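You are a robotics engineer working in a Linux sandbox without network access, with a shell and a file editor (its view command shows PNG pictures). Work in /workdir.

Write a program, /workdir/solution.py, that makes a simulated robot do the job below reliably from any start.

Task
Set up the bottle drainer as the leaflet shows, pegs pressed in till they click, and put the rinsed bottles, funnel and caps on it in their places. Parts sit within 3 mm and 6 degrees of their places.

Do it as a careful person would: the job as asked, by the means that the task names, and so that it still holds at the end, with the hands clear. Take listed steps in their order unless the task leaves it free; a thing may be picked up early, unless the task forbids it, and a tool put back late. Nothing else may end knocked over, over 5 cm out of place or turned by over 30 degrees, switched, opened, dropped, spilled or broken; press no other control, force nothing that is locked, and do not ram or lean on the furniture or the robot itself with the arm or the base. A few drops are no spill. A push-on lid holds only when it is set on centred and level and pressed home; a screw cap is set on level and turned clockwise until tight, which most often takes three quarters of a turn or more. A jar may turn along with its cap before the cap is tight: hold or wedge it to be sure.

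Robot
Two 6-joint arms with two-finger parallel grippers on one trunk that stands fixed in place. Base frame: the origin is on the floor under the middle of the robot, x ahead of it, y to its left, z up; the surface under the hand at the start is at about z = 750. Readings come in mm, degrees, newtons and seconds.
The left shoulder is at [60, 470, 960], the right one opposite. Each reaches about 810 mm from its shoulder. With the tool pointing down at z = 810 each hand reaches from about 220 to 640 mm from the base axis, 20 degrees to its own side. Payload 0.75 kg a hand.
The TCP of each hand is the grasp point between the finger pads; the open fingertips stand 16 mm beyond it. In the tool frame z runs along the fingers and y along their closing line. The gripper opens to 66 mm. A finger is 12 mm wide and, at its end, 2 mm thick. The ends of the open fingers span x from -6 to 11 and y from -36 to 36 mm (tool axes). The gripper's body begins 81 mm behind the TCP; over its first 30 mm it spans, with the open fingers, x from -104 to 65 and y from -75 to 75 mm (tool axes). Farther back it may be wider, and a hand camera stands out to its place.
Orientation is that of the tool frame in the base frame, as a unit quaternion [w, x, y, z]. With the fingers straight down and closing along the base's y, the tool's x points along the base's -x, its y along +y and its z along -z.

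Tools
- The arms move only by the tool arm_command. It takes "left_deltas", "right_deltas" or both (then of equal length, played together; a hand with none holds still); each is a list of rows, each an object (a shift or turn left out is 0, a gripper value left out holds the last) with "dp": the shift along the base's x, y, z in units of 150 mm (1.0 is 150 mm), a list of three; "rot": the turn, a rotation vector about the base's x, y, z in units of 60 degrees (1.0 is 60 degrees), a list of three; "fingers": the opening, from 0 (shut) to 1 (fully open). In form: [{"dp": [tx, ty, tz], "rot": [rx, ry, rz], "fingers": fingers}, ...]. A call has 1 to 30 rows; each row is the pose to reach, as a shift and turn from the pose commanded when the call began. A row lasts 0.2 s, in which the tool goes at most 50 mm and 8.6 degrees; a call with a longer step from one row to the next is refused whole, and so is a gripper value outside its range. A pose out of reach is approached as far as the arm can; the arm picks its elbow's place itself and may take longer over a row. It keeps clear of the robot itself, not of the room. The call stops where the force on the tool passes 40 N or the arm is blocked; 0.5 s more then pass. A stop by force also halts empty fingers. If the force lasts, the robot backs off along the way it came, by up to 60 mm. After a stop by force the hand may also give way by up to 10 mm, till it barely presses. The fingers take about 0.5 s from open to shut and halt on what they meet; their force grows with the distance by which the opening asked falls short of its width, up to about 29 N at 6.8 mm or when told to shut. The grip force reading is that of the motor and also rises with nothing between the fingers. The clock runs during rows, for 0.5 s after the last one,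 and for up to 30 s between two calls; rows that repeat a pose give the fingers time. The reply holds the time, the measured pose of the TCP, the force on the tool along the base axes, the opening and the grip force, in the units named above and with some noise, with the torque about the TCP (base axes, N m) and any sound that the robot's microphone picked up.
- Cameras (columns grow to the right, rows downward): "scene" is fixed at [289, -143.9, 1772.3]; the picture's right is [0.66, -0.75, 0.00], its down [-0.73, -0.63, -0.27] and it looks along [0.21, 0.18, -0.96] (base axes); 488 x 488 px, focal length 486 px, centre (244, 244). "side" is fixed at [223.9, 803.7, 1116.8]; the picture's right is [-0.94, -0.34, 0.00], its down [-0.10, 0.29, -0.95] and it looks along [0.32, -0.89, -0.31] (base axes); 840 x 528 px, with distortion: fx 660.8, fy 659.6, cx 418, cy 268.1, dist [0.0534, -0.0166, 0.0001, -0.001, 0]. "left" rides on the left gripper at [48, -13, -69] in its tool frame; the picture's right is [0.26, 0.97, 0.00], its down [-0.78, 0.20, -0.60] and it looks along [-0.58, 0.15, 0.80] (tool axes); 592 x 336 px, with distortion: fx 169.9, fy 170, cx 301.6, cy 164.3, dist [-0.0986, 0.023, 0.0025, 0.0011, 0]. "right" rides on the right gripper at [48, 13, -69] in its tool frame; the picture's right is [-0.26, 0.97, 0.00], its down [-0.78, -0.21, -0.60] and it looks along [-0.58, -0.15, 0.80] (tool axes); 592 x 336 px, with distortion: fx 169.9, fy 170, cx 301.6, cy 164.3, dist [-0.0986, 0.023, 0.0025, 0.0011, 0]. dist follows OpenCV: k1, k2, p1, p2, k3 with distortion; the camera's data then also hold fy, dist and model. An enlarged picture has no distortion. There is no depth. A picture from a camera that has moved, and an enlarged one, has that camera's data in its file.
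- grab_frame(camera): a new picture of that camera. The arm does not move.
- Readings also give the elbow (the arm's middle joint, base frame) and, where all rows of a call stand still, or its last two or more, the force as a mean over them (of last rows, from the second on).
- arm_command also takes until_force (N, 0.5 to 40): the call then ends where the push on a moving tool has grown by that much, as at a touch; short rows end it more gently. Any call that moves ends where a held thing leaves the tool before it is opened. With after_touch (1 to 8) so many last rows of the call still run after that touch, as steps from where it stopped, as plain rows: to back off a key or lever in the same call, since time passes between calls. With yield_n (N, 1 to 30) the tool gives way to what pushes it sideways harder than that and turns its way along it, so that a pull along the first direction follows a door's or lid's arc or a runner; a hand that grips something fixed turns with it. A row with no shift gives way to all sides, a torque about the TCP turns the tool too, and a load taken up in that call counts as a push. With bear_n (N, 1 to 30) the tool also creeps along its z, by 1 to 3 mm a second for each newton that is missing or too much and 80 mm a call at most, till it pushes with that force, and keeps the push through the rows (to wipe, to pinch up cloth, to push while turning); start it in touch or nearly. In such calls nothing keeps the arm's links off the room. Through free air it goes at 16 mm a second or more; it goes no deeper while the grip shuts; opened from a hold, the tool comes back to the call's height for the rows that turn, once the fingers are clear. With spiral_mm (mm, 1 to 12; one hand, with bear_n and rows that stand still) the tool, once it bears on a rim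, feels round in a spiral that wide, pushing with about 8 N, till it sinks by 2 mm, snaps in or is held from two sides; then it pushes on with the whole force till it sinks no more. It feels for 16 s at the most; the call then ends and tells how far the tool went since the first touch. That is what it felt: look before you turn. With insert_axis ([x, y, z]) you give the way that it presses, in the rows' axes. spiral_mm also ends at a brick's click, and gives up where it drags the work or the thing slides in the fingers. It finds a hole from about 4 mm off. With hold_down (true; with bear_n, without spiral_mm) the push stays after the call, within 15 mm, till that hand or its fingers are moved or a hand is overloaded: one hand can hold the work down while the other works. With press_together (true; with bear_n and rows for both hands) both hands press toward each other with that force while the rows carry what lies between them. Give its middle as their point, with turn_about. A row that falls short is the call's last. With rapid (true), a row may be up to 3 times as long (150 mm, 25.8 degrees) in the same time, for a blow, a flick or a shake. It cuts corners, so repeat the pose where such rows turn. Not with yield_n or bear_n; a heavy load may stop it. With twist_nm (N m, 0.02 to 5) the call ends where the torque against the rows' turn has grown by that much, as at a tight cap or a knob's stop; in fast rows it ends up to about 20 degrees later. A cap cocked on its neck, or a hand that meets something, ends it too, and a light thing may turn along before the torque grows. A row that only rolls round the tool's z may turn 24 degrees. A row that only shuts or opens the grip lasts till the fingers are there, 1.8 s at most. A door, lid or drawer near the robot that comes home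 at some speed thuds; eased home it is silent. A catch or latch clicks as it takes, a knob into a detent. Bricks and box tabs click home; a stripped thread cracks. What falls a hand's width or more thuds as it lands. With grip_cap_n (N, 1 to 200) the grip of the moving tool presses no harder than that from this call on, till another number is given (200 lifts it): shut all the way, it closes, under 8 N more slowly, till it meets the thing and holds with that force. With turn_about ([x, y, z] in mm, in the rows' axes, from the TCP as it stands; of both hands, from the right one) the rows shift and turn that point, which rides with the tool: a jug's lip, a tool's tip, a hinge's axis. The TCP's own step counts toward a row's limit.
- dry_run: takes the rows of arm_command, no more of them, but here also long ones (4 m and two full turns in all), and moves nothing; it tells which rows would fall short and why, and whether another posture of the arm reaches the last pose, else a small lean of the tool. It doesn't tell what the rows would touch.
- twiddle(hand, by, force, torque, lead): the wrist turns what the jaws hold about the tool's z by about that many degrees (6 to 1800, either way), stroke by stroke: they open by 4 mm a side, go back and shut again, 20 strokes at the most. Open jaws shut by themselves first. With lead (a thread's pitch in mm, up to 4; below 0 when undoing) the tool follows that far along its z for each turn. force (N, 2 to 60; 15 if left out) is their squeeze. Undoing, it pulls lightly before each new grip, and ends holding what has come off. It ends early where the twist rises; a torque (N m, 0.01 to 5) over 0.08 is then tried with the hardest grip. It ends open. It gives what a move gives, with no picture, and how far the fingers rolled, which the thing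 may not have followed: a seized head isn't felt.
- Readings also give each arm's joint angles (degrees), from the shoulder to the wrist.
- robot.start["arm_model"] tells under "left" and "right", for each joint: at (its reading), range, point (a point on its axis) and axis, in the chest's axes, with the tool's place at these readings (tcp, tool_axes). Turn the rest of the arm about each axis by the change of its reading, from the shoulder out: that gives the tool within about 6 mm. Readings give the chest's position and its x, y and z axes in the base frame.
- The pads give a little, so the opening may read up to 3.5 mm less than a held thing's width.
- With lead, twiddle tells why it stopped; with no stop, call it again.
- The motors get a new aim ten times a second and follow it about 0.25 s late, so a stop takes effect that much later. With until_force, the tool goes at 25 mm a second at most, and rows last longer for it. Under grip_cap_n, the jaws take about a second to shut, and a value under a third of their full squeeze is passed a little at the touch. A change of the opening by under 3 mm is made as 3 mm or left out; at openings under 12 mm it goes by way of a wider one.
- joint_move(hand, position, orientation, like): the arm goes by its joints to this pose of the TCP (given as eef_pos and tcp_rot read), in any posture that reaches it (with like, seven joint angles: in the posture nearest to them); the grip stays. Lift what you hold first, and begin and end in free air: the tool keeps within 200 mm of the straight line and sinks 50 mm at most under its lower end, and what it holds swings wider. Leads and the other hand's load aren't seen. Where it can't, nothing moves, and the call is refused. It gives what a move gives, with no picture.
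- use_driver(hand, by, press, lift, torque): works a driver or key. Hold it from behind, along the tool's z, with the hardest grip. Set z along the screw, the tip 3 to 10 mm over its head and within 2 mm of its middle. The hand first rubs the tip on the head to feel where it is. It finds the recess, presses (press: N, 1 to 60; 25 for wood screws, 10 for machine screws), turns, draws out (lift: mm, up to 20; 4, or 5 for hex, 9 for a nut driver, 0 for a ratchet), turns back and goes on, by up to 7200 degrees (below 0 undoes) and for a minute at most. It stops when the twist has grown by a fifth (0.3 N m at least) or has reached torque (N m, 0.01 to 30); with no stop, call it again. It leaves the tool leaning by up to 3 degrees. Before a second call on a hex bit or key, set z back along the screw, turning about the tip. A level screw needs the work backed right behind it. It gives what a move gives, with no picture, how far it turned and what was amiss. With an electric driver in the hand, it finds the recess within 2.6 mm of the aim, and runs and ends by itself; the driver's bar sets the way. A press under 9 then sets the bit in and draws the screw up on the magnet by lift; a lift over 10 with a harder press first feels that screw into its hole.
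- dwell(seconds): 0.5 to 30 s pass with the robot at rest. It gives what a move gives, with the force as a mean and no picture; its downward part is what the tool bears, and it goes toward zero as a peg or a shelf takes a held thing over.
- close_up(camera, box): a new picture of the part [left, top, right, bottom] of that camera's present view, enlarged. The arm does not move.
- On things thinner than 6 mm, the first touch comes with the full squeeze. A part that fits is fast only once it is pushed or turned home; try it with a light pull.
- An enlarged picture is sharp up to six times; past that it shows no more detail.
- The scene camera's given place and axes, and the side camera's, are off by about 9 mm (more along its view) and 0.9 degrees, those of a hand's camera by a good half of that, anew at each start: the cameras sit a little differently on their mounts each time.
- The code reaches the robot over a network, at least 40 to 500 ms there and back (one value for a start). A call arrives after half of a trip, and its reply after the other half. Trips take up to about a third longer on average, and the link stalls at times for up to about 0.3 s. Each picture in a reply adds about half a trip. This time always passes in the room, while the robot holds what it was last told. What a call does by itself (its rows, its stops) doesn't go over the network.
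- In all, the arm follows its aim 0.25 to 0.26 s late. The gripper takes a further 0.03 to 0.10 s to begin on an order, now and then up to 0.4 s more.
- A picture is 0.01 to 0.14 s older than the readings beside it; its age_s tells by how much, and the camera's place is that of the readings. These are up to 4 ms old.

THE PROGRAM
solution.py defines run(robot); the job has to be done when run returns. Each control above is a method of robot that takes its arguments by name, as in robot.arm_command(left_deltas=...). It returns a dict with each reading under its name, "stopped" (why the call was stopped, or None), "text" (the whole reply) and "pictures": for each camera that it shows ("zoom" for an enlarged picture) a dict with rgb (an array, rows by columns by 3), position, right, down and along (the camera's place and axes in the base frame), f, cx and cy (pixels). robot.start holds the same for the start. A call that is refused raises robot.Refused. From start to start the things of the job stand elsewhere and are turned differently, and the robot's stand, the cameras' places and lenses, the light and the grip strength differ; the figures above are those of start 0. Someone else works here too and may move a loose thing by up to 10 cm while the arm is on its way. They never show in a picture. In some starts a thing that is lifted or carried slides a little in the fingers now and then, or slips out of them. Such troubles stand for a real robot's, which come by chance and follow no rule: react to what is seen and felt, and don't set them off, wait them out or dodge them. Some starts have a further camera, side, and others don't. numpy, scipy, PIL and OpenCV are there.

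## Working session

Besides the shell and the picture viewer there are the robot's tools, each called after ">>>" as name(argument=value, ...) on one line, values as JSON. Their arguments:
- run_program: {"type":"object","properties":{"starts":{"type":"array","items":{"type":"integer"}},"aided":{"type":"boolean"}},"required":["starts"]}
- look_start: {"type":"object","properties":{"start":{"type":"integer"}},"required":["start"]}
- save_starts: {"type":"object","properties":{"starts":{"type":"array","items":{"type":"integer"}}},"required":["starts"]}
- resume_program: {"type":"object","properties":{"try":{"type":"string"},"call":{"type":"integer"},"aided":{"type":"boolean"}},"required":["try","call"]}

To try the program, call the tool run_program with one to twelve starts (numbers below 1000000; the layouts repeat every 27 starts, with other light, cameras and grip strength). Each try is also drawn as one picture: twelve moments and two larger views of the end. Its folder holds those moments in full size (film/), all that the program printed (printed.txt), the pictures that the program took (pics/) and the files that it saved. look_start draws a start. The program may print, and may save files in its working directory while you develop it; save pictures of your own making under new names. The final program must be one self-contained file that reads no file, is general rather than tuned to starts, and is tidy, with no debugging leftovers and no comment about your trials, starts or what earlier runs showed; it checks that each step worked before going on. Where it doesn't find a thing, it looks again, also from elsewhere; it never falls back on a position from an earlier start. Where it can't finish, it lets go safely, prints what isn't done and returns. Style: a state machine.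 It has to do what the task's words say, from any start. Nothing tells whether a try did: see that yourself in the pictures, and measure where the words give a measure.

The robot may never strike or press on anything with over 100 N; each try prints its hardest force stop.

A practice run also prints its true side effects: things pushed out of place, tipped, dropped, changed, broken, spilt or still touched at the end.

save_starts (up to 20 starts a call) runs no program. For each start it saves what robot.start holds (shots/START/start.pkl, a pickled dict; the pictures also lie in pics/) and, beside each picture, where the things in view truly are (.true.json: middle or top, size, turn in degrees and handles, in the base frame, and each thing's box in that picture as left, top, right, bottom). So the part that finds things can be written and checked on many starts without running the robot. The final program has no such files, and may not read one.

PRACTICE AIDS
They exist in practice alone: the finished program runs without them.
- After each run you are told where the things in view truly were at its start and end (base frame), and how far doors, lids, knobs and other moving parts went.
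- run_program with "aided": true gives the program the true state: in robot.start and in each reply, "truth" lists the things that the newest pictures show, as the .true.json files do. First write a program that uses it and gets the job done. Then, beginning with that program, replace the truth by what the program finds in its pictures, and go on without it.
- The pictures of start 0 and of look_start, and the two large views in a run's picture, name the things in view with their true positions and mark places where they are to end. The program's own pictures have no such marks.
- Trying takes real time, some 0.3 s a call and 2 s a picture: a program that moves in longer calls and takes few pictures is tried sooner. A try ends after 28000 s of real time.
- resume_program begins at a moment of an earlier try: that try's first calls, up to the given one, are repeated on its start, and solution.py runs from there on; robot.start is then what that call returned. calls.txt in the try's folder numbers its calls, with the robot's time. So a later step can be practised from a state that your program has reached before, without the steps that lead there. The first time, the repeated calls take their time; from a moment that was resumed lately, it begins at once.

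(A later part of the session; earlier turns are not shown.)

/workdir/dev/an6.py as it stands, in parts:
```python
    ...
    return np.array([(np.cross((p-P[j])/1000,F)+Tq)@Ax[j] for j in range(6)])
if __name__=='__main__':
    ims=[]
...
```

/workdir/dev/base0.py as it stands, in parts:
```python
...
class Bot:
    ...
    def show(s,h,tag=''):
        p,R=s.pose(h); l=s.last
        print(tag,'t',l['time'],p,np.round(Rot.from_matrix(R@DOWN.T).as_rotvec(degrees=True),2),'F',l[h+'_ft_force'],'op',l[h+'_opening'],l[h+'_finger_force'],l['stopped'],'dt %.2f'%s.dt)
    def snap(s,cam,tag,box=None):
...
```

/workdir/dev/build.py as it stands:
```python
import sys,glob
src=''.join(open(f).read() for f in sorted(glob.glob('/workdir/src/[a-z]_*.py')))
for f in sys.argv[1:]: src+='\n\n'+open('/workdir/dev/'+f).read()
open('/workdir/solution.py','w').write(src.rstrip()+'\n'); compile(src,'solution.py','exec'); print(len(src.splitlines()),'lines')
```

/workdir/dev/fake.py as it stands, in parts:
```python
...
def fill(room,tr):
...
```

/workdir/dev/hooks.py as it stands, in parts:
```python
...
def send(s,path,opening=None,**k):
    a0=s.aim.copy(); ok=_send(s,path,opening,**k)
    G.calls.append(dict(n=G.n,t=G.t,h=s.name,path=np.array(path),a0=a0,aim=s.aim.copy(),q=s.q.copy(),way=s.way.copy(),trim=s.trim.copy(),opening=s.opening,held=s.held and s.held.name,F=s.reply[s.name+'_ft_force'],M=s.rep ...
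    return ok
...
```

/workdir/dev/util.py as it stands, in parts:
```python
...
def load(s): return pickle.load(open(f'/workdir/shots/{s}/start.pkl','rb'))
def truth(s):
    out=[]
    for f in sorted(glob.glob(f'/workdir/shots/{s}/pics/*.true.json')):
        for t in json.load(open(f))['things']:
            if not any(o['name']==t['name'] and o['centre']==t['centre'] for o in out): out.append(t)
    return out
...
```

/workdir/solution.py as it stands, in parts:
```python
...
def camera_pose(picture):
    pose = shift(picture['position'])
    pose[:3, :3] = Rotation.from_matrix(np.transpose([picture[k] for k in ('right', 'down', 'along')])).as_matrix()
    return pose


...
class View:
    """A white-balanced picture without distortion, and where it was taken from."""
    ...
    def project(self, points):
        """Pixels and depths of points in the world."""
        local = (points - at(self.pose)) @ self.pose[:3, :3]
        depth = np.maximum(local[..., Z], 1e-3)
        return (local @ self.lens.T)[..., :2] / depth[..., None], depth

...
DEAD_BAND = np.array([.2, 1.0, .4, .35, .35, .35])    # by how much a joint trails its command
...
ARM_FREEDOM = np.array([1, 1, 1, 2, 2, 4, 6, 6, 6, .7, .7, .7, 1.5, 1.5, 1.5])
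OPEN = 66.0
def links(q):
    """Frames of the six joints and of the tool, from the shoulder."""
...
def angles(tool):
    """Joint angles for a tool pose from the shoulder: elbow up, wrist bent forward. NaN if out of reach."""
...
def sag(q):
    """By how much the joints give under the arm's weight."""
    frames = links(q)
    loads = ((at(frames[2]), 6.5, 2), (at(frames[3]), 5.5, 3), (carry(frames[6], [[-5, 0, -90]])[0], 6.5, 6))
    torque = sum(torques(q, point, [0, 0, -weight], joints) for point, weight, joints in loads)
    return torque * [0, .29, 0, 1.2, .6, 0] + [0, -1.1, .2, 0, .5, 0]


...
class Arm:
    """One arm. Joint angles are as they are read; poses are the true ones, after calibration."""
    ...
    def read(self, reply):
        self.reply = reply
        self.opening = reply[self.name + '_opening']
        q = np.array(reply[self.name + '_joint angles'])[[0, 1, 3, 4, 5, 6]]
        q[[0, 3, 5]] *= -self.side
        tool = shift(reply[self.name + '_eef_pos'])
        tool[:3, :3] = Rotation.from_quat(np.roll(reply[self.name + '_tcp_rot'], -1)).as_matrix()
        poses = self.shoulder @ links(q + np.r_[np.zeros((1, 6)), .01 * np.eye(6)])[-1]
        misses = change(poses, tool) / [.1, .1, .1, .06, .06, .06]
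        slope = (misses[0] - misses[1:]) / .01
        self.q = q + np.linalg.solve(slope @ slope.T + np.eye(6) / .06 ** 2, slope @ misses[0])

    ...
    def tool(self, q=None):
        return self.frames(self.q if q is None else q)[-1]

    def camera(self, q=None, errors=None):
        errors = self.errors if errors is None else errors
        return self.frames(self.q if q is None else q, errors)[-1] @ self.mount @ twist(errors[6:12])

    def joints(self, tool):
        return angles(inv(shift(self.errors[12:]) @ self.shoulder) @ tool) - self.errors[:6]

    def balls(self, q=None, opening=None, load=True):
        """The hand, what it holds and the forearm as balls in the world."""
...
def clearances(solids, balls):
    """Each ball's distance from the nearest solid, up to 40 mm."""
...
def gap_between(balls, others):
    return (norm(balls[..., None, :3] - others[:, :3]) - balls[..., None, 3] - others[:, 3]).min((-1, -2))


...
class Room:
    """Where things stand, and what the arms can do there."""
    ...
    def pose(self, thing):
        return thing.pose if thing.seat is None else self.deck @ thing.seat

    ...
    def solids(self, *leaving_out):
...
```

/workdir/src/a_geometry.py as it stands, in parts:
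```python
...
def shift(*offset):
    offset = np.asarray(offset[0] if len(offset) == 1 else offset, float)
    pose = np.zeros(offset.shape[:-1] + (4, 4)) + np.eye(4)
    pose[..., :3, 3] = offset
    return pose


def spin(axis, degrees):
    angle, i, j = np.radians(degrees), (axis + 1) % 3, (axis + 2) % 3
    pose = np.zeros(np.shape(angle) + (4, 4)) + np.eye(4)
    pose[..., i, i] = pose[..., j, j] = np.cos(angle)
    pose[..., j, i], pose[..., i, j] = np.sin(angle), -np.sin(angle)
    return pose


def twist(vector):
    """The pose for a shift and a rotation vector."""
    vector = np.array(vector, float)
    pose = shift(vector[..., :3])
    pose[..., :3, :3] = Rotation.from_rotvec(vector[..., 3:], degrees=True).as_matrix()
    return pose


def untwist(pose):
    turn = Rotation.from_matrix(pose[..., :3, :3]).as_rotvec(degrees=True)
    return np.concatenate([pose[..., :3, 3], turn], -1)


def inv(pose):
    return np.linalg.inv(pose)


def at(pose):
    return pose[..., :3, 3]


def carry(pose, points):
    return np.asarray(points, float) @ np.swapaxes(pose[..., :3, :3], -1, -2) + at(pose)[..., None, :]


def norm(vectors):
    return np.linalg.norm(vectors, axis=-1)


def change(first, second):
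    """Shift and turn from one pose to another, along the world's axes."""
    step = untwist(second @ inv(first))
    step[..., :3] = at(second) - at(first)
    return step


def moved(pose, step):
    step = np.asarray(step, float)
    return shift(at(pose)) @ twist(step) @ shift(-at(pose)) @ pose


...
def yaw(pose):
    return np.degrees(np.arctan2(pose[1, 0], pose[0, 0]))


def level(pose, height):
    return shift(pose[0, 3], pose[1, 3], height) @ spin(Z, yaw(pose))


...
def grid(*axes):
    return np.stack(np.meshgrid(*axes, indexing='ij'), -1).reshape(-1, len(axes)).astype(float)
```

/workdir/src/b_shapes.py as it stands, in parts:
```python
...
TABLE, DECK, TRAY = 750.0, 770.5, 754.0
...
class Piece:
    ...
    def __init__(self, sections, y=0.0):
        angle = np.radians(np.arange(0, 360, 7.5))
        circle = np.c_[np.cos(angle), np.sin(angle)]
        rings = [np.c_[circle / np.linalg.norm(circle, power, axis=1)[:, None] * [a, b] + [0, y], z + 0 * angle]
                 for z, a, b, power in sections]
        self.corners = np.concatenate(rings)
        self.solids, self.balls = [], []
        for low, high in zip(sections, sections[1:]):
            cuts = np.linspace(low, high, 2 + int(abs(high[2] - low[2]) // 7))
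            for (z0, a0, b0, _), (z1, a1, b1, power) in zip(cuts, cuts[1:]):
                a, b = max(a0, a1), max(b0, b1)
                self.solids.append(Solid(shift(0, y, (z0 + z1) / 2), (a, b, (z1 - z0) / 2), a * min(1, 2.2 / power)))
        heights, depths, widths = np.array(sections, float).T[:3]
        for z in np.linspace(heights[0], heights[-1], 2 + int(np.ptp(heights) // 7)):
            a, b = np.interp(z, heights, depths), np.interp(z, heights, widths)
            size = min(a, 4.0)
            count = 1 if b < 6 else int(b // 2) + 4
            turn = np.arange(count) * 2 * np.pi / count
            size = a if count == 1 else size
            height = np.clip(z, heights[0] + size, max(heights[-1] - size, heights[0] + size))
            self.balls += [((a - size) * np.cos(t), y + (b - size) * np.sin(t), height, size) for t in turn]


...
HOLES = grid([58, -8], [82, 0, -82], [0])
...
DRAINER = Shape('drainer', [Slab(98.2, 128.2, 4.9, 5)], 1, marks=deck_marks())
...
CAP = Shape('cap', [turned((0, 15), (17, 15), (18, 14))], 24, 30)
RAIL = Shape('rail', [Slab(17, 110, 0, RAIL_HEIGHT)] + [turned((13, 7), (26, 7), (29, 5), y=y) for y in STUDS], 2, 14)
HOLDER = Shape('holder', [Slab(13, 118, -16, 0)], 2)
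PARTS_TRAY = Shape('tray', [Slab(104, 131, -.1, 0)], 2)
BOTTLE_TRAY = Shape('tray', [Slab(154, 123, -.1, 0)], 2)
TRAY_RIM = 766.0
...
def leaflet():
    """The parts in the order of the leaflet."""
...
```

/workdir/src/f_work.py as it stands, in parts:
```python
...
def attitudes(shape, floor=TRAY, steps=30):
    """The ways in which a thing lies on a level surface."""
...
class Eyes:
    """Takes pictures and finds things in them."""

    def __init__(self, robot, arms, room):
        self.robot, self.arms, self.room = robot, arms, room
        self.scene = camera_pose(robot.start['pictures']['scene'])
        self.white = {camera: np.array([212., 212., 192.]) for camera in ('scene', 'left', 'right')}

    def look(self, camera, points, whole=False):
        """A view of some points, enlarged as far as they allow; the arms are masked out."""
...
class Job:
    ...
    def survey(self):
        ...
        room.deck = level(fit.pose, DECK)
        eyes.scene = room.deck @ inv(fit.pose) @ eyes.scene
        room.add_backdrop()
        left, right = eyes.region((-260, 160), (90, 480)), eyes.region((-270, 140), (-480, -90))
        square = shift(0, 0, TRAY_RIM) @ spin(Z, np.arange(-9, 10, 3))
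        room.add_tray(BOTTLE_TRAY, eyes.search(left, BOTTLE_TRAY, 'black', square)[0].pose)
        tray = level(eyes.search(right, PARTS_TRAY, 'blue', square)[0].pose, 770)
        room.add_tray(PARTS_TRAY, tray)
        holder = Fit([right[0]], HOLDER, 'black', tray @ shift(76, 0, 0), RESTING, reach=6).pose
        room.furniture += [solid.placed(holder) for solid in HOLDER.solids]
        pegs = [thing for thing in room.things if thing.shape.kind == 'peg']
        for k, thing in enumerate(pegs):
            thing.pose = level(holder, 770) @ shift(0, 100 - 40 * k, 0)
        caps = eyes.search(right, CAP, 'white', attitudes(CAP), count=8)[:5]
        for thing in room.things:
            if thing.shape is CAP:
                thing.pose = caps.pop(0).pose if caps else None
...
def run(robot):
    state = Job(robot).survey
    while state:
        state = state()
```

```bash
cd /workdir/src; python - <<'E'
s=open('a_geometry.py').read()
s=s.replace("""    pose[..., :3, :3] = Rotation.from_rotvec(vector[..., 3:], degrees=True).as_matrix()
""","""    turns = Rotation.from_rotvec(vector[..., 3:].reshape(-1, 3), degrees=True)
    pose[..., :3, :3] = turns.as_matrix().reshape(pose.shape[:-2] + (3, 3))
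""")
s=s.replace("""    turn = Rotation.from_matrix(pose[..., :3, :3]).as_rotvec(degrees=True)
    return np.concatenate([pose[..., :3, 3], turn], -1)
""","""    turns = Rotation.from_matrix(pose[..., :3, :3].reshape(-1, 3, 3)).as_rotvec(degrees=True)
    return np.concatenate([at(pose), turns.reshape(at(pose).shape)], -1)
""")
open('a_geometry.py','w').write(s)
s=open('b_shapes.py').read()
s=s.replace("""                self.solids.append""","""                self.solids.append""")
open('b_shapes.py','w').write(s)
s=open('f_work.py').read()
s=s.replace("tray @ shift(76, 0, 0)","tray @ shift(69, 0, 0)")
open('f_work.py','w').write(s)
E
cd ../dev; cat > sim.py <<'E'
"""Kinematic stand-in for the simulator, for logic tests: python sim.py START (runs ../solution.py)"""
import sys,os,pickle,numpy as np,cv2,time
sys.path.insert(0,'/workdir/dev')
from fake import *
COL=dict(teal=(.25,.6,.61),green=(.33,.56,.29),orange=(.9,.5,.25),pink=(.85,.53,.62),purple=(.51,.37,.65),yellow=(.9,.75,.25),red=(.5,.17,.15),white=(1,1,1),grey=(.5,.5,.52))
class Refused(Exception): pass
class Sim:
    Refused=Refused
    def __init__(s,start,events=()):
        st=load(start); s.start=st; s.rng=np.random.default_rng(start); s.room=Room(leaflet()); tr=truth(start)
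        for k in range(27,2000000,27):
            if len(tr)>=16: break
        fill(s.room,tr); s.t=0; s.n=0; s.events=dict(events)
        f=[t for t in s.room.things if t.name=='funnel'][0].pose
        for t in s.room.things:
            if t.pose is None:
                off={'pink':(-8,149,17),'green':(-8,74,17),'yellow':(-163,149,15.5),'orange':(-163,74,15.5),'purple':(-163,-1,15.5)}.get(t.colour)
                rail=s.room.things[3].pose
                t.pose=f@shift(*off)@spin(Y,-90)@shift(0,0,-t.shape.top/2) if off else max([rail@shift(-66,y,0) for y in(96,48,0,-48,-96)],key=lambda p:min([norm(at(p)-at(o.pose)) for o in s.room.things if o.shape is CAP and o.pose is not None]+[99]))
        s.tray=level(s.room.things[3].pose,TRAY_RIM)@shift(-7,0,0); s.dark=level(f,TRAY_RIM)@shift(-78,75,0); s.holder=level(s.room.things[3].pose,770)@shift(62,0,0)
        s.arms={h:Arm(s,h) for h in('left','right')}
        for a in s.arms.values(): a.errors=s.rng.normal(size=15)*ARM_FREEDOM*.6; a.cmd=a.shoulder@links(a.q)[-1]
        s.scene=camera_pose(st['pictures']['scene'])@twist(s.rng.normal(size=6)*[4,4,7,.5,.5,.5]); s.clicked=set(); s.deckgrip=None
    def reply(s,stopped=None,text=''):
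        r=dict(stopped=stopped,time=s.t,text=text)
        for h,a in s.arms.items():
            T=a.shoulder@links(a.q)[-1]
            r.update({h+'_eef_pos':list(at(T)+s.rng.normal(size=3)*.1),h+'_tcp_rot':list(np.roll(Rotation.from_matrix(T[:3,:3]).as_quat(),1).round(3)),h+'_opening':a.opening,h+'_joint angles':list(np.insert(a.q*[-a.side,1,1,-a.side,1,-a.side],2,0).round(1)),h+'_ft_force':[0,0,0],h+'_wrist_torque':[0,0,0],h+'_finger_force':0})
        return r
    def step(s,a,T,fingers):
        qc=angles(inv(a.shoulder)@T); text=''
        if not np.isfinite(qc).all(): print('SIM out of reach',a.name); return ''
        mid=qc+sag(a.q); q=np.clip(a.q,mid-DEAD_BAND*.9,mid+DEAD_BAND*.9); t=a.held
        if t and t.shape.kind in('peg','rail'):
            rel=lambda q: at(inv(s.room.deck@t.place)@a.tool(q)@a.grip)
            if norm(rel(a.q)[:2])<6 and rel(q)[Z]<0:
                deep=-rel(q)[Z]; q=a.q+(q-a.q)*0; q=a.joints(shift(0,0,-rel(a.q)[Z]+.01)@a.tool())
                if deep>30 and t.name not in s.clicked: s.clicked.add(t.name); text='heard: a click'; print('SIM click',t.name,rel(q))
        a.q=q
        if s.deckgrip and s.deckgrip[0] is a: s.room.deck=level(a.tool()@s.deckgrip[1],DECK)
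        if t: t.pose=a.tool()@a.grip
        if fingers is not None:
            want=fingers*OPEN
            if (t and want>t.shape.width):
                a.held=None
                if not any(b.held is t for b in s.arms.values()): s.land(t)
            if s.deckgrip and s.deckgrip[0] is a and want>10: s.deckgrip=None
            if not a.held and want<a.opening:
                for o in s.room.things:
                    p=at(inv(s.room.pose(o))@a.tool()@shift(1.5,0,6))
                    if norm(p[:2])<7 and 0<p[Z]<o.shape.top+2 and want<o.shape.width<a.opening+1:
                        o.pose,o.seat=s.room.pose(o),None; a.held,a.grip=o,inv(a.tool())@o.pose; print('SIM grasp',o.name,p)
                p=at(inv(s.room.deck)@a.tool()@shift(1.5,0,12))
                if abs(p[X]+93)<6 and p[Z]<5 and want<10: s.deckgrip=(a,inv(a.tool())@s.room.deck)
            a.opening=a.held.shape.width-1.5 if a.held else 9 if s.deckgrip and s.deckgrip[0] is a else want
        g=clearances(s.room.solids(*[b.held for b in s.arms.values()]),a.balls(load=False,opening=a.opening+3)).min()
        o=gap_between(s.arms['left'].balls(load=False),s.arms['right'].balls(load=False))
        if (g<-1 and not s.deckgrip) or o<2: print('SIM COLLISION',a.name,s.n,round(g,1),round(o,1),at(a.tool()))
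        return text
    def land(s,t):
        for o in s.room.things:
            rel=inv(s.room.deck@o.place)@t.pose
            if o.shape is t.shape and norm(at(rel)[:2])<6 and at(rel)[Z]<60 and rel[Z,Z]>.9:
                t.seat=o.place@level(rel,0); print('SIM set',t.name,at(rel),'yaw %.1f tilt %.1f'%(yaw(rel),np.degrees(np.arccos(rel[Z,Z])))); return
        c=carry(t.pose,[t.shape.middle])[0]; R=attitudes(t.shape,TABLE)[0] if t.shape.kind!='peg' else shift(0,0,TABLE+6.5)@spin(Z,40)@spin(Y,-90)
        m=carry(R,[t.shape.middle])[0]; t.pose=shift(c[X]-m[X],c[Y]-m[Y],0)@R; print('SIM dropped',t.name,c)
    def arm_command(s,**k):
        h='left' if 'left_deltas' in k else 'right'; a=s.arms[h]; rows=k[h+'_deltas']; C=last=a.cmd; text=''; s.n+=1
        assert 1<=len(rows)<=30
        for r in rows:
            T=moved(C,np.r_[np.array(r['dp'])*150,np.array(r['rot'])*60]); d=change(last,T); last=T
            assert norm(d[:3])<=50 and norm(d[3:])<=8.6,d
            text+=s.step(a,T,r.get('fingers')); s.t+=.2
        a.cmd=T; s.t+=.8
        if s.n in s.events: s.events[s.n](s)
        return s.reply(text=text)
    def joint_move(s,hand,position,orientation,like):
        a=s.arms[hand]; T=shift(position); T[:3,:3]=Rotation.from_quat(np.roll(orientation,-1)).as_matrix(); a.cmd=T; s.step(a,T,None); s.t+=2.5; return s.reply()
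    def render(s,cam,box):
        p={k:v for k,v in s.start['pictures'][cam].items() if k not in('dist','rgb')}; H,W=s.start['pictures'][cam]['rgb'].shape[:2]
        if box is not None:
            assert box[0]>=0 and box[1]>=0 and box[2]<=W and box[3]<=H,box
            z=W/(box[2]-box[0]); p.update(f=p['f']*z,fy=p['f']*z,cx=(p['cx']-box[0])*z,cy=(p['cy']-box[1])*z)
        big=dict(p,f=p['f']*2,fy=p.get('fy',p['f'])*2,cx=p['cx']*2,cy=p['cy']*2,rgb=np.zeros((2*H,2*W,3),np.uint8))
        v=View(big,s.scene if cam=='scene' else s.arms[cam].camera(),1); im=v.raw; im[:]=np.array([.65,.44,.19])*210
        def hull(P,c):
            u,d=v.project(P)
            if (d>12).sum()>2: cv2.fillConvexPoly(im,cv2.convexHull(np.round(u[d>12]*16).astype(np.int32)),tuple(np.array(c)*210.),shift=4)
        D=s.room.deck; hull(carry(s.tray,PARTS_TRAY.corners),(.35,.48,.73)); hull(carry(s.dark,BOTTLE_TRAY.corners),(.25,.25,.26)); hull(carry(s.holder,HOLDER.corners),(.25,.25,.26))
        hull(carry(D,np.r_[DRAINER.corners,DRAINER.corners-[0,0,25]]),(.5,.44,.4)); hull(carry(D,DRAINER.corners),(1,1,1)); a=np.arange(48)*np.pi/24; ring=np.c_[np.cos(a),np.sin(a),0*a]
        for h in HOLES:
            for r,c in((10.2,.45),(8,1),(4.4,.3)): hull(carry(D,h+r*ring),(c,)*3)
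        for y in np.outer([1,-1],[27.8,41,54.2]).ravel(): hull(carry(D,grid(np.linspace(-39,87,20),[y-2,y+2],[0])),(.68,)*3)
        items=[(carry(s.room.pose(t),pc.corners),COL[t.colour] if t.shape is not CAP or cam=='scene' else(.8,.8,.8),t.shape is RAIL) for t in s.room.things for pc in t.shape.pieces]
        sph=grid([-1,0,1],[-1,0,1],[-1,0,1]); sph=sph[norm(sph)>0]; sph/=norm(sph)[:,None]
        items+=[(b[:3]+b[3]*sph,(.2,.2,.2),False) for x in s.arms.values() for b in x.balls(load=False) if norm(b[:3]-at(v.pose))>b[3]+25]
        for P,c,low in sorted(items,key=lambda i:-norm(i[0].mean(0)-at(v.pose))-150*i[2]): hull(P,c)
        p['rgb']=np.clip(cv2.GaussianBlur(cv2.resize(im,(W,H),interpolation=cv2.INTER_AREA),(0,0),.7)+s.rng.normal(size=(H,W,3))*2,0,255).astype(np.uint8); s.t+=.4; s.n+=1
        return p
    def grab_frame(s,camera): return dict(pictures={camera:s.render(camera,None)})
    def close_up(s,camera,box): return dict(pictures={'zoom':s.render(camera,box)})
if __name__=='__main__':
    import importlib.util
    os.makedirs('/tmp/simrun',exist_ok=True); os.chdir('/tmp/simrun')
    spec=importlib.util.spec_from_file_location('solution','/workdir/solution.py'); m=importlib.util.module_from_spec(spec); spec.loader.exec_module(m)
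    s=Sim(int(sys.argv[1])); t=time.time(); m.run(s)
    print('SIM end: time %.0f calls %d cpu %.0f; unplaced'%(s.t,s.n,time.time()-t),[t.name for t in s.room.things if t.seat is None])
    if '-e' in sys.argv:
        for a in s.arms.values(): print(a.name,a.errors)
E
python build.py hooks.py exp4.py; python sim.py 13 -e | grep -v "'scene'\]" | cut -c1-180 | tail -n +20
```

```text
1233 lines
[6 5] cap 4 [ 295.18 -387.4   763.42]
[6 5] cap 5 [ 293.8  -195.81  763.51]
[7 10]   reply: 
[8 11]   reply: 
[9 11]     fit#46 DRAINER white ['right'] sup 0.93/527 [ 10.45  30.24 -19.65  -2.69  -0.94  -5.17]
[9 11]     fit#47 DRAINER white ['right'] sup 1.00/529 [  5.02  13.83 -19.6   -2.65  -1.04  -1.17]
[9 11]     fit#48 DRAINER white ['right'] sup 1.00/529 [ -2.03  22.43 -19.6   -2.61  -1.13   2.83]
[10 14]   reply: 
[11 15]   reply: 
[12 15]     fit#49 DRAINER white ['right'] sup 1.00/475 [ 0.72  0.41 -1.34  0.26  0.21  0.25]
[12 15]     fit#50 DRAINER white ['right'] sup 1.00/475 [-2.1   0.44 -1.34  0.27  0.2  -3.75]
[12 15]     fit#51 DRAINER white ['right'] sup 1.00/475 [ 1.01 -2.37 -1.34  0.25  0.22  4.25]
[13 19]   reply: 
[14 21]   reply: 
[15 21]     fit#52 DRAINER white ['right'] sup 1.00/442 [ 4.    2.3  -1.26  0.26  0.21  0.73]
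[15 21]     fit#53 DRAINER white ['right'] sup 1.00/442 [ 3.83  2.58 -1.26  0.25  0.22  4.72]
[15 21]     fit#54 DRAINER white ['right'] sup 1.00/442 [ 1.31  2.07 -1.26  0.26  0.2  -3.27]
[16 25]   reply: 
[17 26]   reply: 
[18 26]     fit#55 DRAINER white ['right'] sup 1.00/464 [ 0.85 -0.23 -0.12 -0.08 -0.23 -0.04]
[18 26]     fit#56 DRAINER white ['right'] sup 1.00/464 [ 0.83 -0.29 -0.11 -0.08 -0.23 -4.04]
[18 26]     fit#57 DRAINER white ['right'] sup 1.00/464 [ 0.87 -0.17 -0.12 -0.07 -0.23  3.96]
[19 31]   reply: 
[20 32]   reply: 
[21 32]     fit#58 DRAINER white ['right'] sup 1.00/525 [-0.08  0.01  0.45 -0.    0.23  0.04]
[21 32]     fit#59 DRAINER white ['right'] sup 1.00/525 [-0.08  0.02  0.45  0.01  0.23 -3.96]
[21 32]     fit#60 DRAINER white ['right'] sup 1.00/525 [-3.24  2.5   0.45 -0.01  0.23  4.04]
[22 38]   reply: 
[23 43]   reply: 
[24 46]   reply: 
[25 47]   reply: 
[26 47]     fit#61 DRAINER white ['right'] sup 1.00/517 [ 2.69  0.1  -0.31 -0.05 -0.04 -0.06]
[26 47]     fit#62 DRAINER white ['right'] sup 1.00/517 [ 5.48 -3.   -0.31 -0.05 -0.04 -4.05]
[26 47]     fit#63 DRAINER white ['right'] sup 1.00/517 [ 2.68  0.29 -0.3  -0.05 -0.04  3.94]
[27 52]   reply: 
[28 55]   reply: 
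[29 59]   reply: 
[30 60]   reply: 
[31 60]     fit#64 DRAINER white ['left'] sup 1.00/540 [ 3.78 -3.52 -3.27  0.23 -0.02  0.21]
[31 60]     fit#65 DRAINER white ['left'] sup 1.00/540 [ 3.52 -3.78 -3.26  0.23 -0.03 -3.79]
[31 60]     fit#66 DRAINER white ['left'] sup 1.00/540 [ 7.18 -5.75 -3.26  0.23 -0.01  4.21]
[32 62]   reply: 
[33 63]   reply: 
[34 63]     fit#67 DRAINER white ['left'] sup 1.00/566 [ 0.19 -6.64 -5.87 -0.11  0.15  0.12]
[34 63]     fit#68 DRAINER white ['left'] sup 1.00/566 [-0.27 -6.64 -5.87 -0.1   0.16 -3.88]
[34 63]     fit#69 DRAINER white ['left'] sup 1.00/566 [ 0.65 -6.62 -5.87 -0.11  0.15  4.12]
[35 69]   reply: 
[36 71]   reply: 
[37 72]   reply: 
[38 72]     fit#70 DRAINER white ['left'] sup 1.00/545 [ 0.79 -2.37  0.    0.03  0.02 -0.07]
[38 72]     fit#71 DRAINER white ['left'] sup 1.00/545 [ 0.96 -2.31 -0.    0.03  0.02  3.93]
[38 72]     fit#72 DRAINER white ['left'] sup 1.00/545 [ 3.43 -5.31  0.01  0.03  0.02 -4.07]
[39 74]   reply: 
[40 75]   reply: 
[41 75]     fit#73 DRAINER white ['left'] sup 1.00/531 [ 0.13 -0.28 -0.12 -0.01 -0.06 -0.06]
[41 75]     fit#74 DRAINER white ['left'] sup 1.00/531 [ 0.12 -0.29 -0.12 -0.01 -0.06 -4.06]
[41 75]     fit#75 DRAINER white ['left'] sup 1.00/531 [ 0.15 -0.27 -0.12 -0.01 -0.06  3.94]
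[42 79]   reply: 
[43 80]   reply: 
[44 80]     fit#76 DRAINER white ['left'] sup 1.00/448 [ 0.48 -0.33 -0.1   0.02  0.1  -0.03]
[44 80]     fit#77 DRAINER white ['left'] sup 1.00/448 [ 0.45 -0.37 -0.1   0.02  0.1  -4.03]
[44 80]     fit#78 DRAINER white ['left'] sup 1.00/448 [ 0.5  -0.3  -0.1   0.02  0.1   3.97]
[45 85]   reply: 
[46 86]   reply: 
[47 86]     fit#79 DRAINER white ['left'] sup 1.00/415 [ 2.57 -0.18 -0.18 -0.02 -0.01 -0.03]
[47 86]     fit#80 DRAINER white ['left'] sup 1.00/415 [ 5.41  0.35 -0.18 -0.02 -0.01  3.97]
[47 86]     fit#81 DRAINER white ['left'] sup 1.00/415 [-0.29 -0.32 -0.19 -0.01 -0.01 -4.03]
[47 86] == calibrated cpu 12
[47 86] right [-0.39 -0.27 -1.04  2.02 -0.28  2.44  2.    6.64  6.05  0.14  0.2   0.21 -0.07 -0.86  0.15]
[47 86] left [ 1.03 -1.87  0.61  0.08  1.57  0.75  6.65 -0.01 -1.38  0.26  0.07 -0.    0.07  0.86  0.61]
[47 86] deck [426.48  -9.06 770.5 ] -3.0681708011326934
[47 86] plan right long peg right 0.54 7
[48 93]   reply: 
[48 93]     settle right 1 err [-0.01  0.08 -0.57 -0.01  0.06 -0.02] q [  49.   13.  141. -108.   39.  143.]
[49 93]     fit#82 LONG_PEG teal ['right'] sup 1.00/191 [-0.39 -0.66 -0.36 -0.   -0.04  1.43]
[50 96]   reply: 
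[50 96]     settle right 1 err [ 0.04  0.07 -0.11 -0.03 -0.    0.05] q [  46.   16.  140. -115.   37.  147.]
[51 98]   reply: 
SIM grasp right long peg [ 1.44 -0.11 47.81]
[52 99]   reply: 
[53 101]   reply: 
[53 101] == taken cpu 13
[53 101] opening 8.5
[54 105]   reply: 
[55 109]   reply: 
[55 109]     settle right 1 err [-0.35 -0.17 -0.26 -0.07  0.04  0.02] q [ 58.  44.  80. -63.  61. 107.]
[57 109]     fit#83 DRAINER white ['left'] sup 1.00/469 [-0.04 -0.39  0.02  0.01  0.07  0.01]
[57 109]     fit#84 DRAINER white ['right'] sup 1.00/32 [ 0.24  0.08  0.05 -0.01 -0.02  0.01]
[57 109]     fit#85 LONG_PEG teal ['right', 'left'] sup 0.92/266 [-0.28  0.11 -0.45  0.05  0.02  0.15]
[57 109] == measured cpu 14
[60 113]   reply: 
[60 113]     settle right 1 err [-0.14  0.19 -0.07  0.06  0.01 -0.01] q [ 58.  45.  80. -64.  60. 109.]
[62 113]     fit#86 DRAINER white ['left'] sup 1.00/433 [0.02 0.03 0.04 0.04 0.05 0.  ]
[62 113]     fit#87 DRAINER white ['right'] sup 1.00/50 [ 0.23  0.3  -0.06  0.08 -0.04 -0.04]
[62 113]     fit#88 LONG_PEG teal ['right', 'left'] sup 0.93/264 [-0.09 -0.02  0.08  0.04 -0.04  0.01]
[62 113] == settled cpu 14
[62 113] rel [-0.08  0.13 17.96  0.04 -0.01 -0.05]
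[63 116]   reply: 
[63 116] down [ 0.02 -0.06  3.85 -0.04  0.01  0.04] [0, 0, 0]
[63 116] == down cpu 14
[64 117]   reply: 
[64 117] press 4 [-0.14 -0.17  0.19 -0.07 -0.02  0.05] [0, 0, 0] 8.5
[65 119]   reply: 
[65 119] press 8 [-0.11 -0.32  0.09 -0.09 -0.01  0.04] [0, 0, 0] 8.5
[66 120]   reply: 
[66 120] press 12 [-0.16 -0.18  0.2  -0.07 -0.02  0.05] [0, 0, 0] 8.5
SIM click right long peg [-0.09 -0.31  0.01]
[67 121]   reply: heard: a click
[67 121] press 16 [ 0.02  0.05  0.04 -0.05 -0.02  0.07] [0, 0, 0] 8.5
[69 123]   reply: 
[69 123] eased [-0.08 -0.15  0.09 -0.07 -0.01  0.05] [0, 0, 0]
SIM set right long peg [-0.09 -0.31  0.01] yaw -16.2 tilt 0.1
[70 124]   reply: 
[70 124] open [-0.1  -0.05  0.12 -0.06 -0.02  0.06]
[71 126]   reply: 
[72 126]     fit#89 LONG_PEG teal ['left'] sup 0.99/191 [ 0.14  1.32  0.67 -0.54  0.11 -0.05]
[73 126]     fit#90 LONG_PEG teal ['right'] sup 0.98/170 [-0.07 -0.37 -0.31 -0.04 -0.07 -0.09]
[73 126] == placed cpu 14
SIM end: time 127 calls 71 cpu 12; unplaced ['left long peg', 'middle long peg', 'cap rail', 'left short peg', 'middle short peg', 'right short peg', 'funnel', 'green bottle', 'pin
left [ 1.1  -1.85  0.57  0.08  1.58  0.93  6.58  0.11 -1.86  0.24  0.18 -0.15 -0.22  0.65  0.63]
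right [-0.3  -0.22 -1.08  2.02 -0.27  3.21  1.5   7.    5.53  0.13  0.62 -0.4   1.13 -1.33  0.31]
```

```bash
cd /workdir; ls; wc -l src/* dev/*.py
```

```text
dev
pics
runs
shots
solution.py
src
start0
v
   102 src/a_geometry.py
   162 src/b_shapes.py
   199 src/c_vision.py
   206 src/d_arm.py
   221 src/e_plan.py
   243 src/f_work.py
    14 dev/an1.py
    32 dev/an2.py
    36 dev/an3.py
    23 dev/an4.py
    22 dev/an5.py
    19 dev/an6.py
    17 dev/an7.py
    11 dev/an8.py
    43 dev/an9.py
    37 dev/base0.py
    47 dev/bot.py
     4 dev/build.py
    70 dev/deck.py
    27 dev/exp1.py
    30 dev/exp2.py
    28 dev/exp3.py
    33 dev/exp4.py
    22 dev/fake.py
    65 dev/geo.py
    63 dev/hooks.py
    13 dev/lib.py
   109 dev/sim.py
    12 dev/t1.py
    10 dev/t2.py
    10 dev/t3.py
    14 dev/t4.py
    16 dev/t5.py
    15 dev/util.py
  1975 total
```

```bash
cd /workdir; cat src/a_geometry.py src/b_shapes.py
```

```text
"""Sets up the bottle drainer and loads it with the bottles, the funnel and the caps.

Lengths are in mm and angles in degrees. Poses are 4x4 matrices, or stacks of them.
"""
import copy

import cv2
import numpy as np
from scipy.optimize import least_squares
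from scipy.spatial.transform import Rotation

X, Y, Z = 0, 1, 2


class Trouble(Exception):
    """A step did not work."""


# ---------------------------------------------------------------- geometry

def shift(*offset):
    offset = np.asarray(offset[0] if len(offset) == 1 else offset, float)
    pose = np.zeros(offset.shape[:-1] + (4, 4)) + np.eye(4)
    pose[..., :3, 3] = offset
    return pose


def spin(axis, degrees):
    angle, i, j = np.radians(degrees), (axis + 1) % 3, (axis + 2) % 3
    pose = np.zeros(np.shape(angle) + (4, 4)) + np.eye(4)
    pose[..., i, i] = pose[..., j, j] = np.cos(angle)
    pose[..., j, i], pose[..., i, j] = np.sin(angle), -np.sin(angle)
    return pose


def twist(vector):
    """The pose for a shift and a rotation vector."""
    vector = np.array(vector, float)
    pose = shift(vector[..., :3])
    turns = Rotation.from_rotvec(vector[..., 3:].reshape(-1, 3), degrees=True)
    pose[..., :3, :3] = turns.as_matrix().reshape(pose.shape[:-2] + (3, 3))
    return pose


def untwist(pose):
    turns = Rotation.from_matrix(pose[..., :3, :3].reshape(-1, 3, 3)).as_rotvec(degrees=True)
    return np.concatenate([at(pose), turns.reshape(at(pose).shape)], -1)


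def inv(pose):
    return np.linalg.inv(pose)


def at(pose):
    return pose[..., :3, 3]


def carry(pose, points):
    return np.asarray(points, float) @ np.swapaxes(pose[..., :3, :3], -1, -2) + at(pose)[..., None, :]


def norm(vectors):
    return np.linalg.norm(vectors, axis=-1)


def change(first, second):
    """Shift and turn from one pose to another, along the world's axes."""
    step = untwist(second @ inv(first))
    step[..., :3] = at(second) - at(first)
    return step


def moved(pose, step):
    step = np.asarray(step, float)
    return shift(at(pose)) @ twist(step) @ shift(-at(pose)) @ pose


def between(first, second, count):
    return moved(first, np.linspace(0, 1, count + 1)[1:, None] * change(first, second))


def yaw(pose):
    return np.degrees(np.arctan2(pose[1, 0], pose[0, 0]))


def level(pose, height):
    return shift(pose[0, 3], pose[1, 3], height) @ spin(Z, yaw(pose))


def aimed(heading, tilt, roll=0.0):
    """A tool attitude: fingers tilted from straight down toward a heading."""
    return spin(Z, heading) @ spin(Y, 180.0 - np.asarray(tilt)) @ spin(Z, roll)


def ramp(value, low, high):
    return np.clip((value - low) / (high - low), 0, 1)


def grid(*axes):
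    return np.stack(np.meshgrid(*axes, indexing='ij'), -1).reshape(-1, len(axes)).astype(float)


# ---------------------------------------------------------------- the things

TABLE, DECK, TRAY = 750.0, 770.5, 754.0
HUES = {'teal': (181, 16), 'green': (112, 22), 'orange': (22, 6.5), 'pink': (344, 13),
        'purple': (271, 20), 'yellow': (47, 8), 'red': (4, 10), 'blue': (220, 14)}


def likeness(rgb, colour):
    """How well white-balanced pixels match a colour, from 0 to 1."""
    hue, strength, value = np.moveaxis(cv2.cvtColor(rgb, cv2.COLOR_RGB2HSV), -1, 0)
    if colour == 'white':
        return ramp(strength, .34, .22) * ramp(value, .42, .56)
    if colour == 'grey':
        return ramp(strength, .3, .18) * ramp(value, .2, .3) * ramp(value, .82, .68)
    if colour == 'black':
        return ramp(strength, .42, .3) * ramp(value, .55, .42)
    middle, width = HUES[colour]
    off = np.abs((hue - middle + 180) % 360 - 180)
    return ramp(off, 1.3 * width, .7 * width) * ramp(strength, .14, .26) * ramp(value, .1, .18)


class Solid:
    """A box whose upright edges are rounded, as an obstacle."""

    def __init__(self, pose, half, radius=0.0):
        self.pose, self.half, self.radius = pose, np.array(half, float), radius

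    def placed(self, pose):
        return Solid(pose @ self.pose, self.half, self.radius)

    def distance(self, points):
        over = np.abs((points - at(self.pose)) @ self.pose[:3, :3]) - self.half
        x, y, z = over[..., X] + self.radius, over[..., Y] + self.radius, over[..., Z]
        side = np.hypot(np.maximum(x, 0), np.maximum(y, 0)) + np.minimum(np.maximum(x, y), 0) - self.radius
        return np.hypot(np.maximum(side, 0), np.maximum(z, 0)) + np.minimum(np.maximum(side, z), 0)


def block(xs, ys, zs):
    limits = np.array([xs, ys, zs], float)
    return Solid(shift(limits.mean(1)), (limits[:, 1] - limits[:, 0]) / 2)


class Piece:
    """A convex body, given by cross-sections (height, half depth, half width, squareness)."""

    def __init__(self, sections, y=0.0):
        angle = np.radians(np.arange(0, 360, 7.5))
        circle = np.c_[np.cos(angle), np.sin(angle)]
        rings = [np.c_[circle / np.linalg.norm(circle, power, axis=1)[:, None] * [a, b] + [0, y], z + 0 * angle]
                 for z, a, b, power in sections]
        self.corners = np.concatenate(rings)
        self.solids, self.balls = [], []
        for low, high in zip(sections, sections[1:]):
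            cuts = np.linspace(low, high, 2 + int(abs(high[2] - low[2]) // 7))
            for (z0, a0, b0, _), (z1, a1, b1, power) in zip(cuts, cuts[1:]):
                a, b = max(a0, a1), max(b0, b1)
                self.solids.append(Solid(shift(0, y, (z0 + z1) / 2), (a, b, (z1 - z0) / 2), a * min(1, 2.2 / power)))
        heights, depths, widths = np.array(sections, float).T[:3]
        for z in np.linspace(heights[0], heights[-1], 2 + int(np.ptp(heights) // 7)):
            a, b = np.interp(z, heights, depths), np.interp(z, heights, widths)
            size = min(a, 4.0)
            count = 1 if b < 6 else int(b // 2) + 4
            turn = np.arange(count) * 2 * np.pi / count
            size = a if count == 1 else size
            height = np.clip(z, heights[0] + size, max(heights[-1] - size, heights[0] + size))
            self.balls += [((a - size) * np.cos(t), y + (b - size) * np.sin(t), height, size) for t in turn]


class Slab:
    """A box as a convex body."""

    def __init__(self, half_x, half_y, low, high):
        xs, ys = np.linspace(-half_x, half_x, 9), np.linspace(-half_y, half_y, 13)
        self.corners = np.r_[grid(xs, ys[[0, -1]], [low, high]), grid(xs[[0, -1]], ys, [low, high])]
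        self.solids = [block((-half_x, half_x), (-half_y, half_y), (low, high))]
        self.balls = grid([5 - half_x, half_x - 5], np.linspace(5 - half_y, half_y - 5, 21), [low + 5], [5])


def turned(*profile, y=0.0):
    return Piece([(z, radius, radius, 2) for z, radius in profile], y)


class Shape:
    """A thing's form. Its z points up when it is in its place; turns are those that leave it the same."""

    def __init__(self, kind, pieces, turns, width=0.0, marks=None):
        self.kind, self.pieces, self.width, self.marks = kind, pieces, width, marks
        self.turns = spin(Z, np.arange(turns) * 360.0 / turns)
        self.round = turns > 2
        self.solids = [solid for piece in pieces for solid in piece.solids]
        self.balls = np.concatenate([piece.balls for piece in pieces])
        self.corners = np.concatenate([piece.corners for piece in pieces])
        self.top = self.corners[:, Z].max()
        self.middle = (self.corners.min(0) + self.corners.max(0)) / 2


def peg(length):
    return Shape('peg', [turned((-12, 3.2), (-11, 4), (0, 4)), turned((0, 8), (2, 8), (6, 5)),
                         turned((5, 5), (length - 4, 5), (length, 3))], 24, 10)


def bottle(length, depth, width, neck):
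    a, b = depth / 2, width / 2
    body = Piece([(neck, 12.5, 12.5, 2), (neck + 4, a - 1.5, b - 5, 2.3), (neck + 12, a, b, 2.6),
                  (length - 4, a, b, 2.6), (length, a - 3, b - 3, 2.6)])
    return Shape('bottle', [turned((0, 12.5), (neck + 1, 12.5)), body], 2, width)


def deck_marks():
    """Edges of the print on the deck: points, and directions from white to dark."""
    angle = np.arange(16) * np.pi / 8
    out = np.c_[np.cos(angle), np.sin(angle), 0 * angle]
    marks = [(hole + radius * out, way * out) for hole in HOLES for radius, way in ((10.2, -1), (8, 1), (4.4, -1))]
    for y in np.outer([1, -1], [27.8, 41, 54.2]).ravel():
        for way in (1, -1):
            marks.append((grid(np.linspace(-32, 80, 10), [y - 2 * way], [0]), np.tile([0, way, 0], (10, 1))))
    return [np.concatenate(column) for column in zip(*marks)]


HOLES = grid([58, -8], [82, 0, -82], [0])
STUDS = [92.0, 46.0, 0.0, -46.0, -92.0]
TROUGH_X, TROUGH_DEPTH, RAIL_HEIGHT = -70.0, 10.0, 14.0
DRAINER = Shape('drainer', [Slab(98.2, 128.2, 4.9, 5)], 1, marks=deck_marks())
LONG_PEG, SHORT_PEG = peg(132), peg(98)
BIG_BOTTLE, SMALL_BOTTLE = bottle(121, 34, 48, 16), bottle(85, 31, 40, 14)
FUNNEL = Shape('funnel', [turned((0, 26.5), (2, 28.5), (5, 28.5), (38, 9)), turned((37, 9), (66, 9))], 24, 18)
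CAP = Shape('cap', [turned((0, 15), (17, 15), (18, 14))], 24, 30)
RAIL = Shape('rail', [Slab(17, 110, 0, RAIL_HEIGHT)] + [turned((13, 7), (26, 7), (29, 5), y=y) for y in STUDS], 2, 14)
HOLDER = Shape('holder', [Slab(13, 118, -16, 0)], 2)
PARTS_TRAY = Shape('tray', [Slab(104, 131, -.1, 0)], 2)
BOTTLE_TRAY = Shape('tray', [Slab(154, 123, -.1, 0)], 2)
TRAY_RIM = 766.0


class Thing:
    """A part of the job. place is where it belongs on the deck, seat where it was put, pose where it lies."""

    def __init__(self, name, shape, colour, place):
        self.name, self.shape, self.colour, self.place = name, shape, colour, place
        self.pose = self.seat = None
        self.tries = 0


def leaflet():
    """The parts in the order of the leaflet."""
    back, front = HOLES[:3], HOLES[3:]
    sides = 'left', 'middle', 'right'
    rail = shift(TROUGH_X, 0, -TROUGH_DEPTH)
    big, small = shift(0, 0, 13), shift(0, 0, 15)
    things = [Thing(f'{side} long peg', LONG_PEG, 'teal', shift(hole)) for side, hole in zip(sides, back)]
    things.append(Thing('cap rail', RAIL, 'teal', rail))
    things += [Thing(f'{side} short peg', SHORT_PEG, 'grey', shift(hole)) for side, hole in zip(sides, front)]
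    things += [Thing('funnel', FUNNEL, 'red', shift(back[1])),
               Thing('green bottle', BIG_BOTTLE, 'green', shift(back[2]) @ big),
               Thing('pink bottle', BIG_BOTTLE, 'pink', shift(back[0]) @ big),
               Thing('purple bottle', SMALL_BOTTLE, 'purple', shift(front[1]) @ small),
               Thing('orange bottle', SMALL_BOTTLE, 'orange', shift(front[0]) @ small),
               Thing('yellow bottle', SMALL_BOTTLE, 'yellow', shift(front[2]) @ small)]
    things += [Thing(f'cap {k + 1}', CAP, 'white', rail @ shift(0, y, RAIL_HEIGHT)) for k, y in enumerate(STUDS)]
    return things
```

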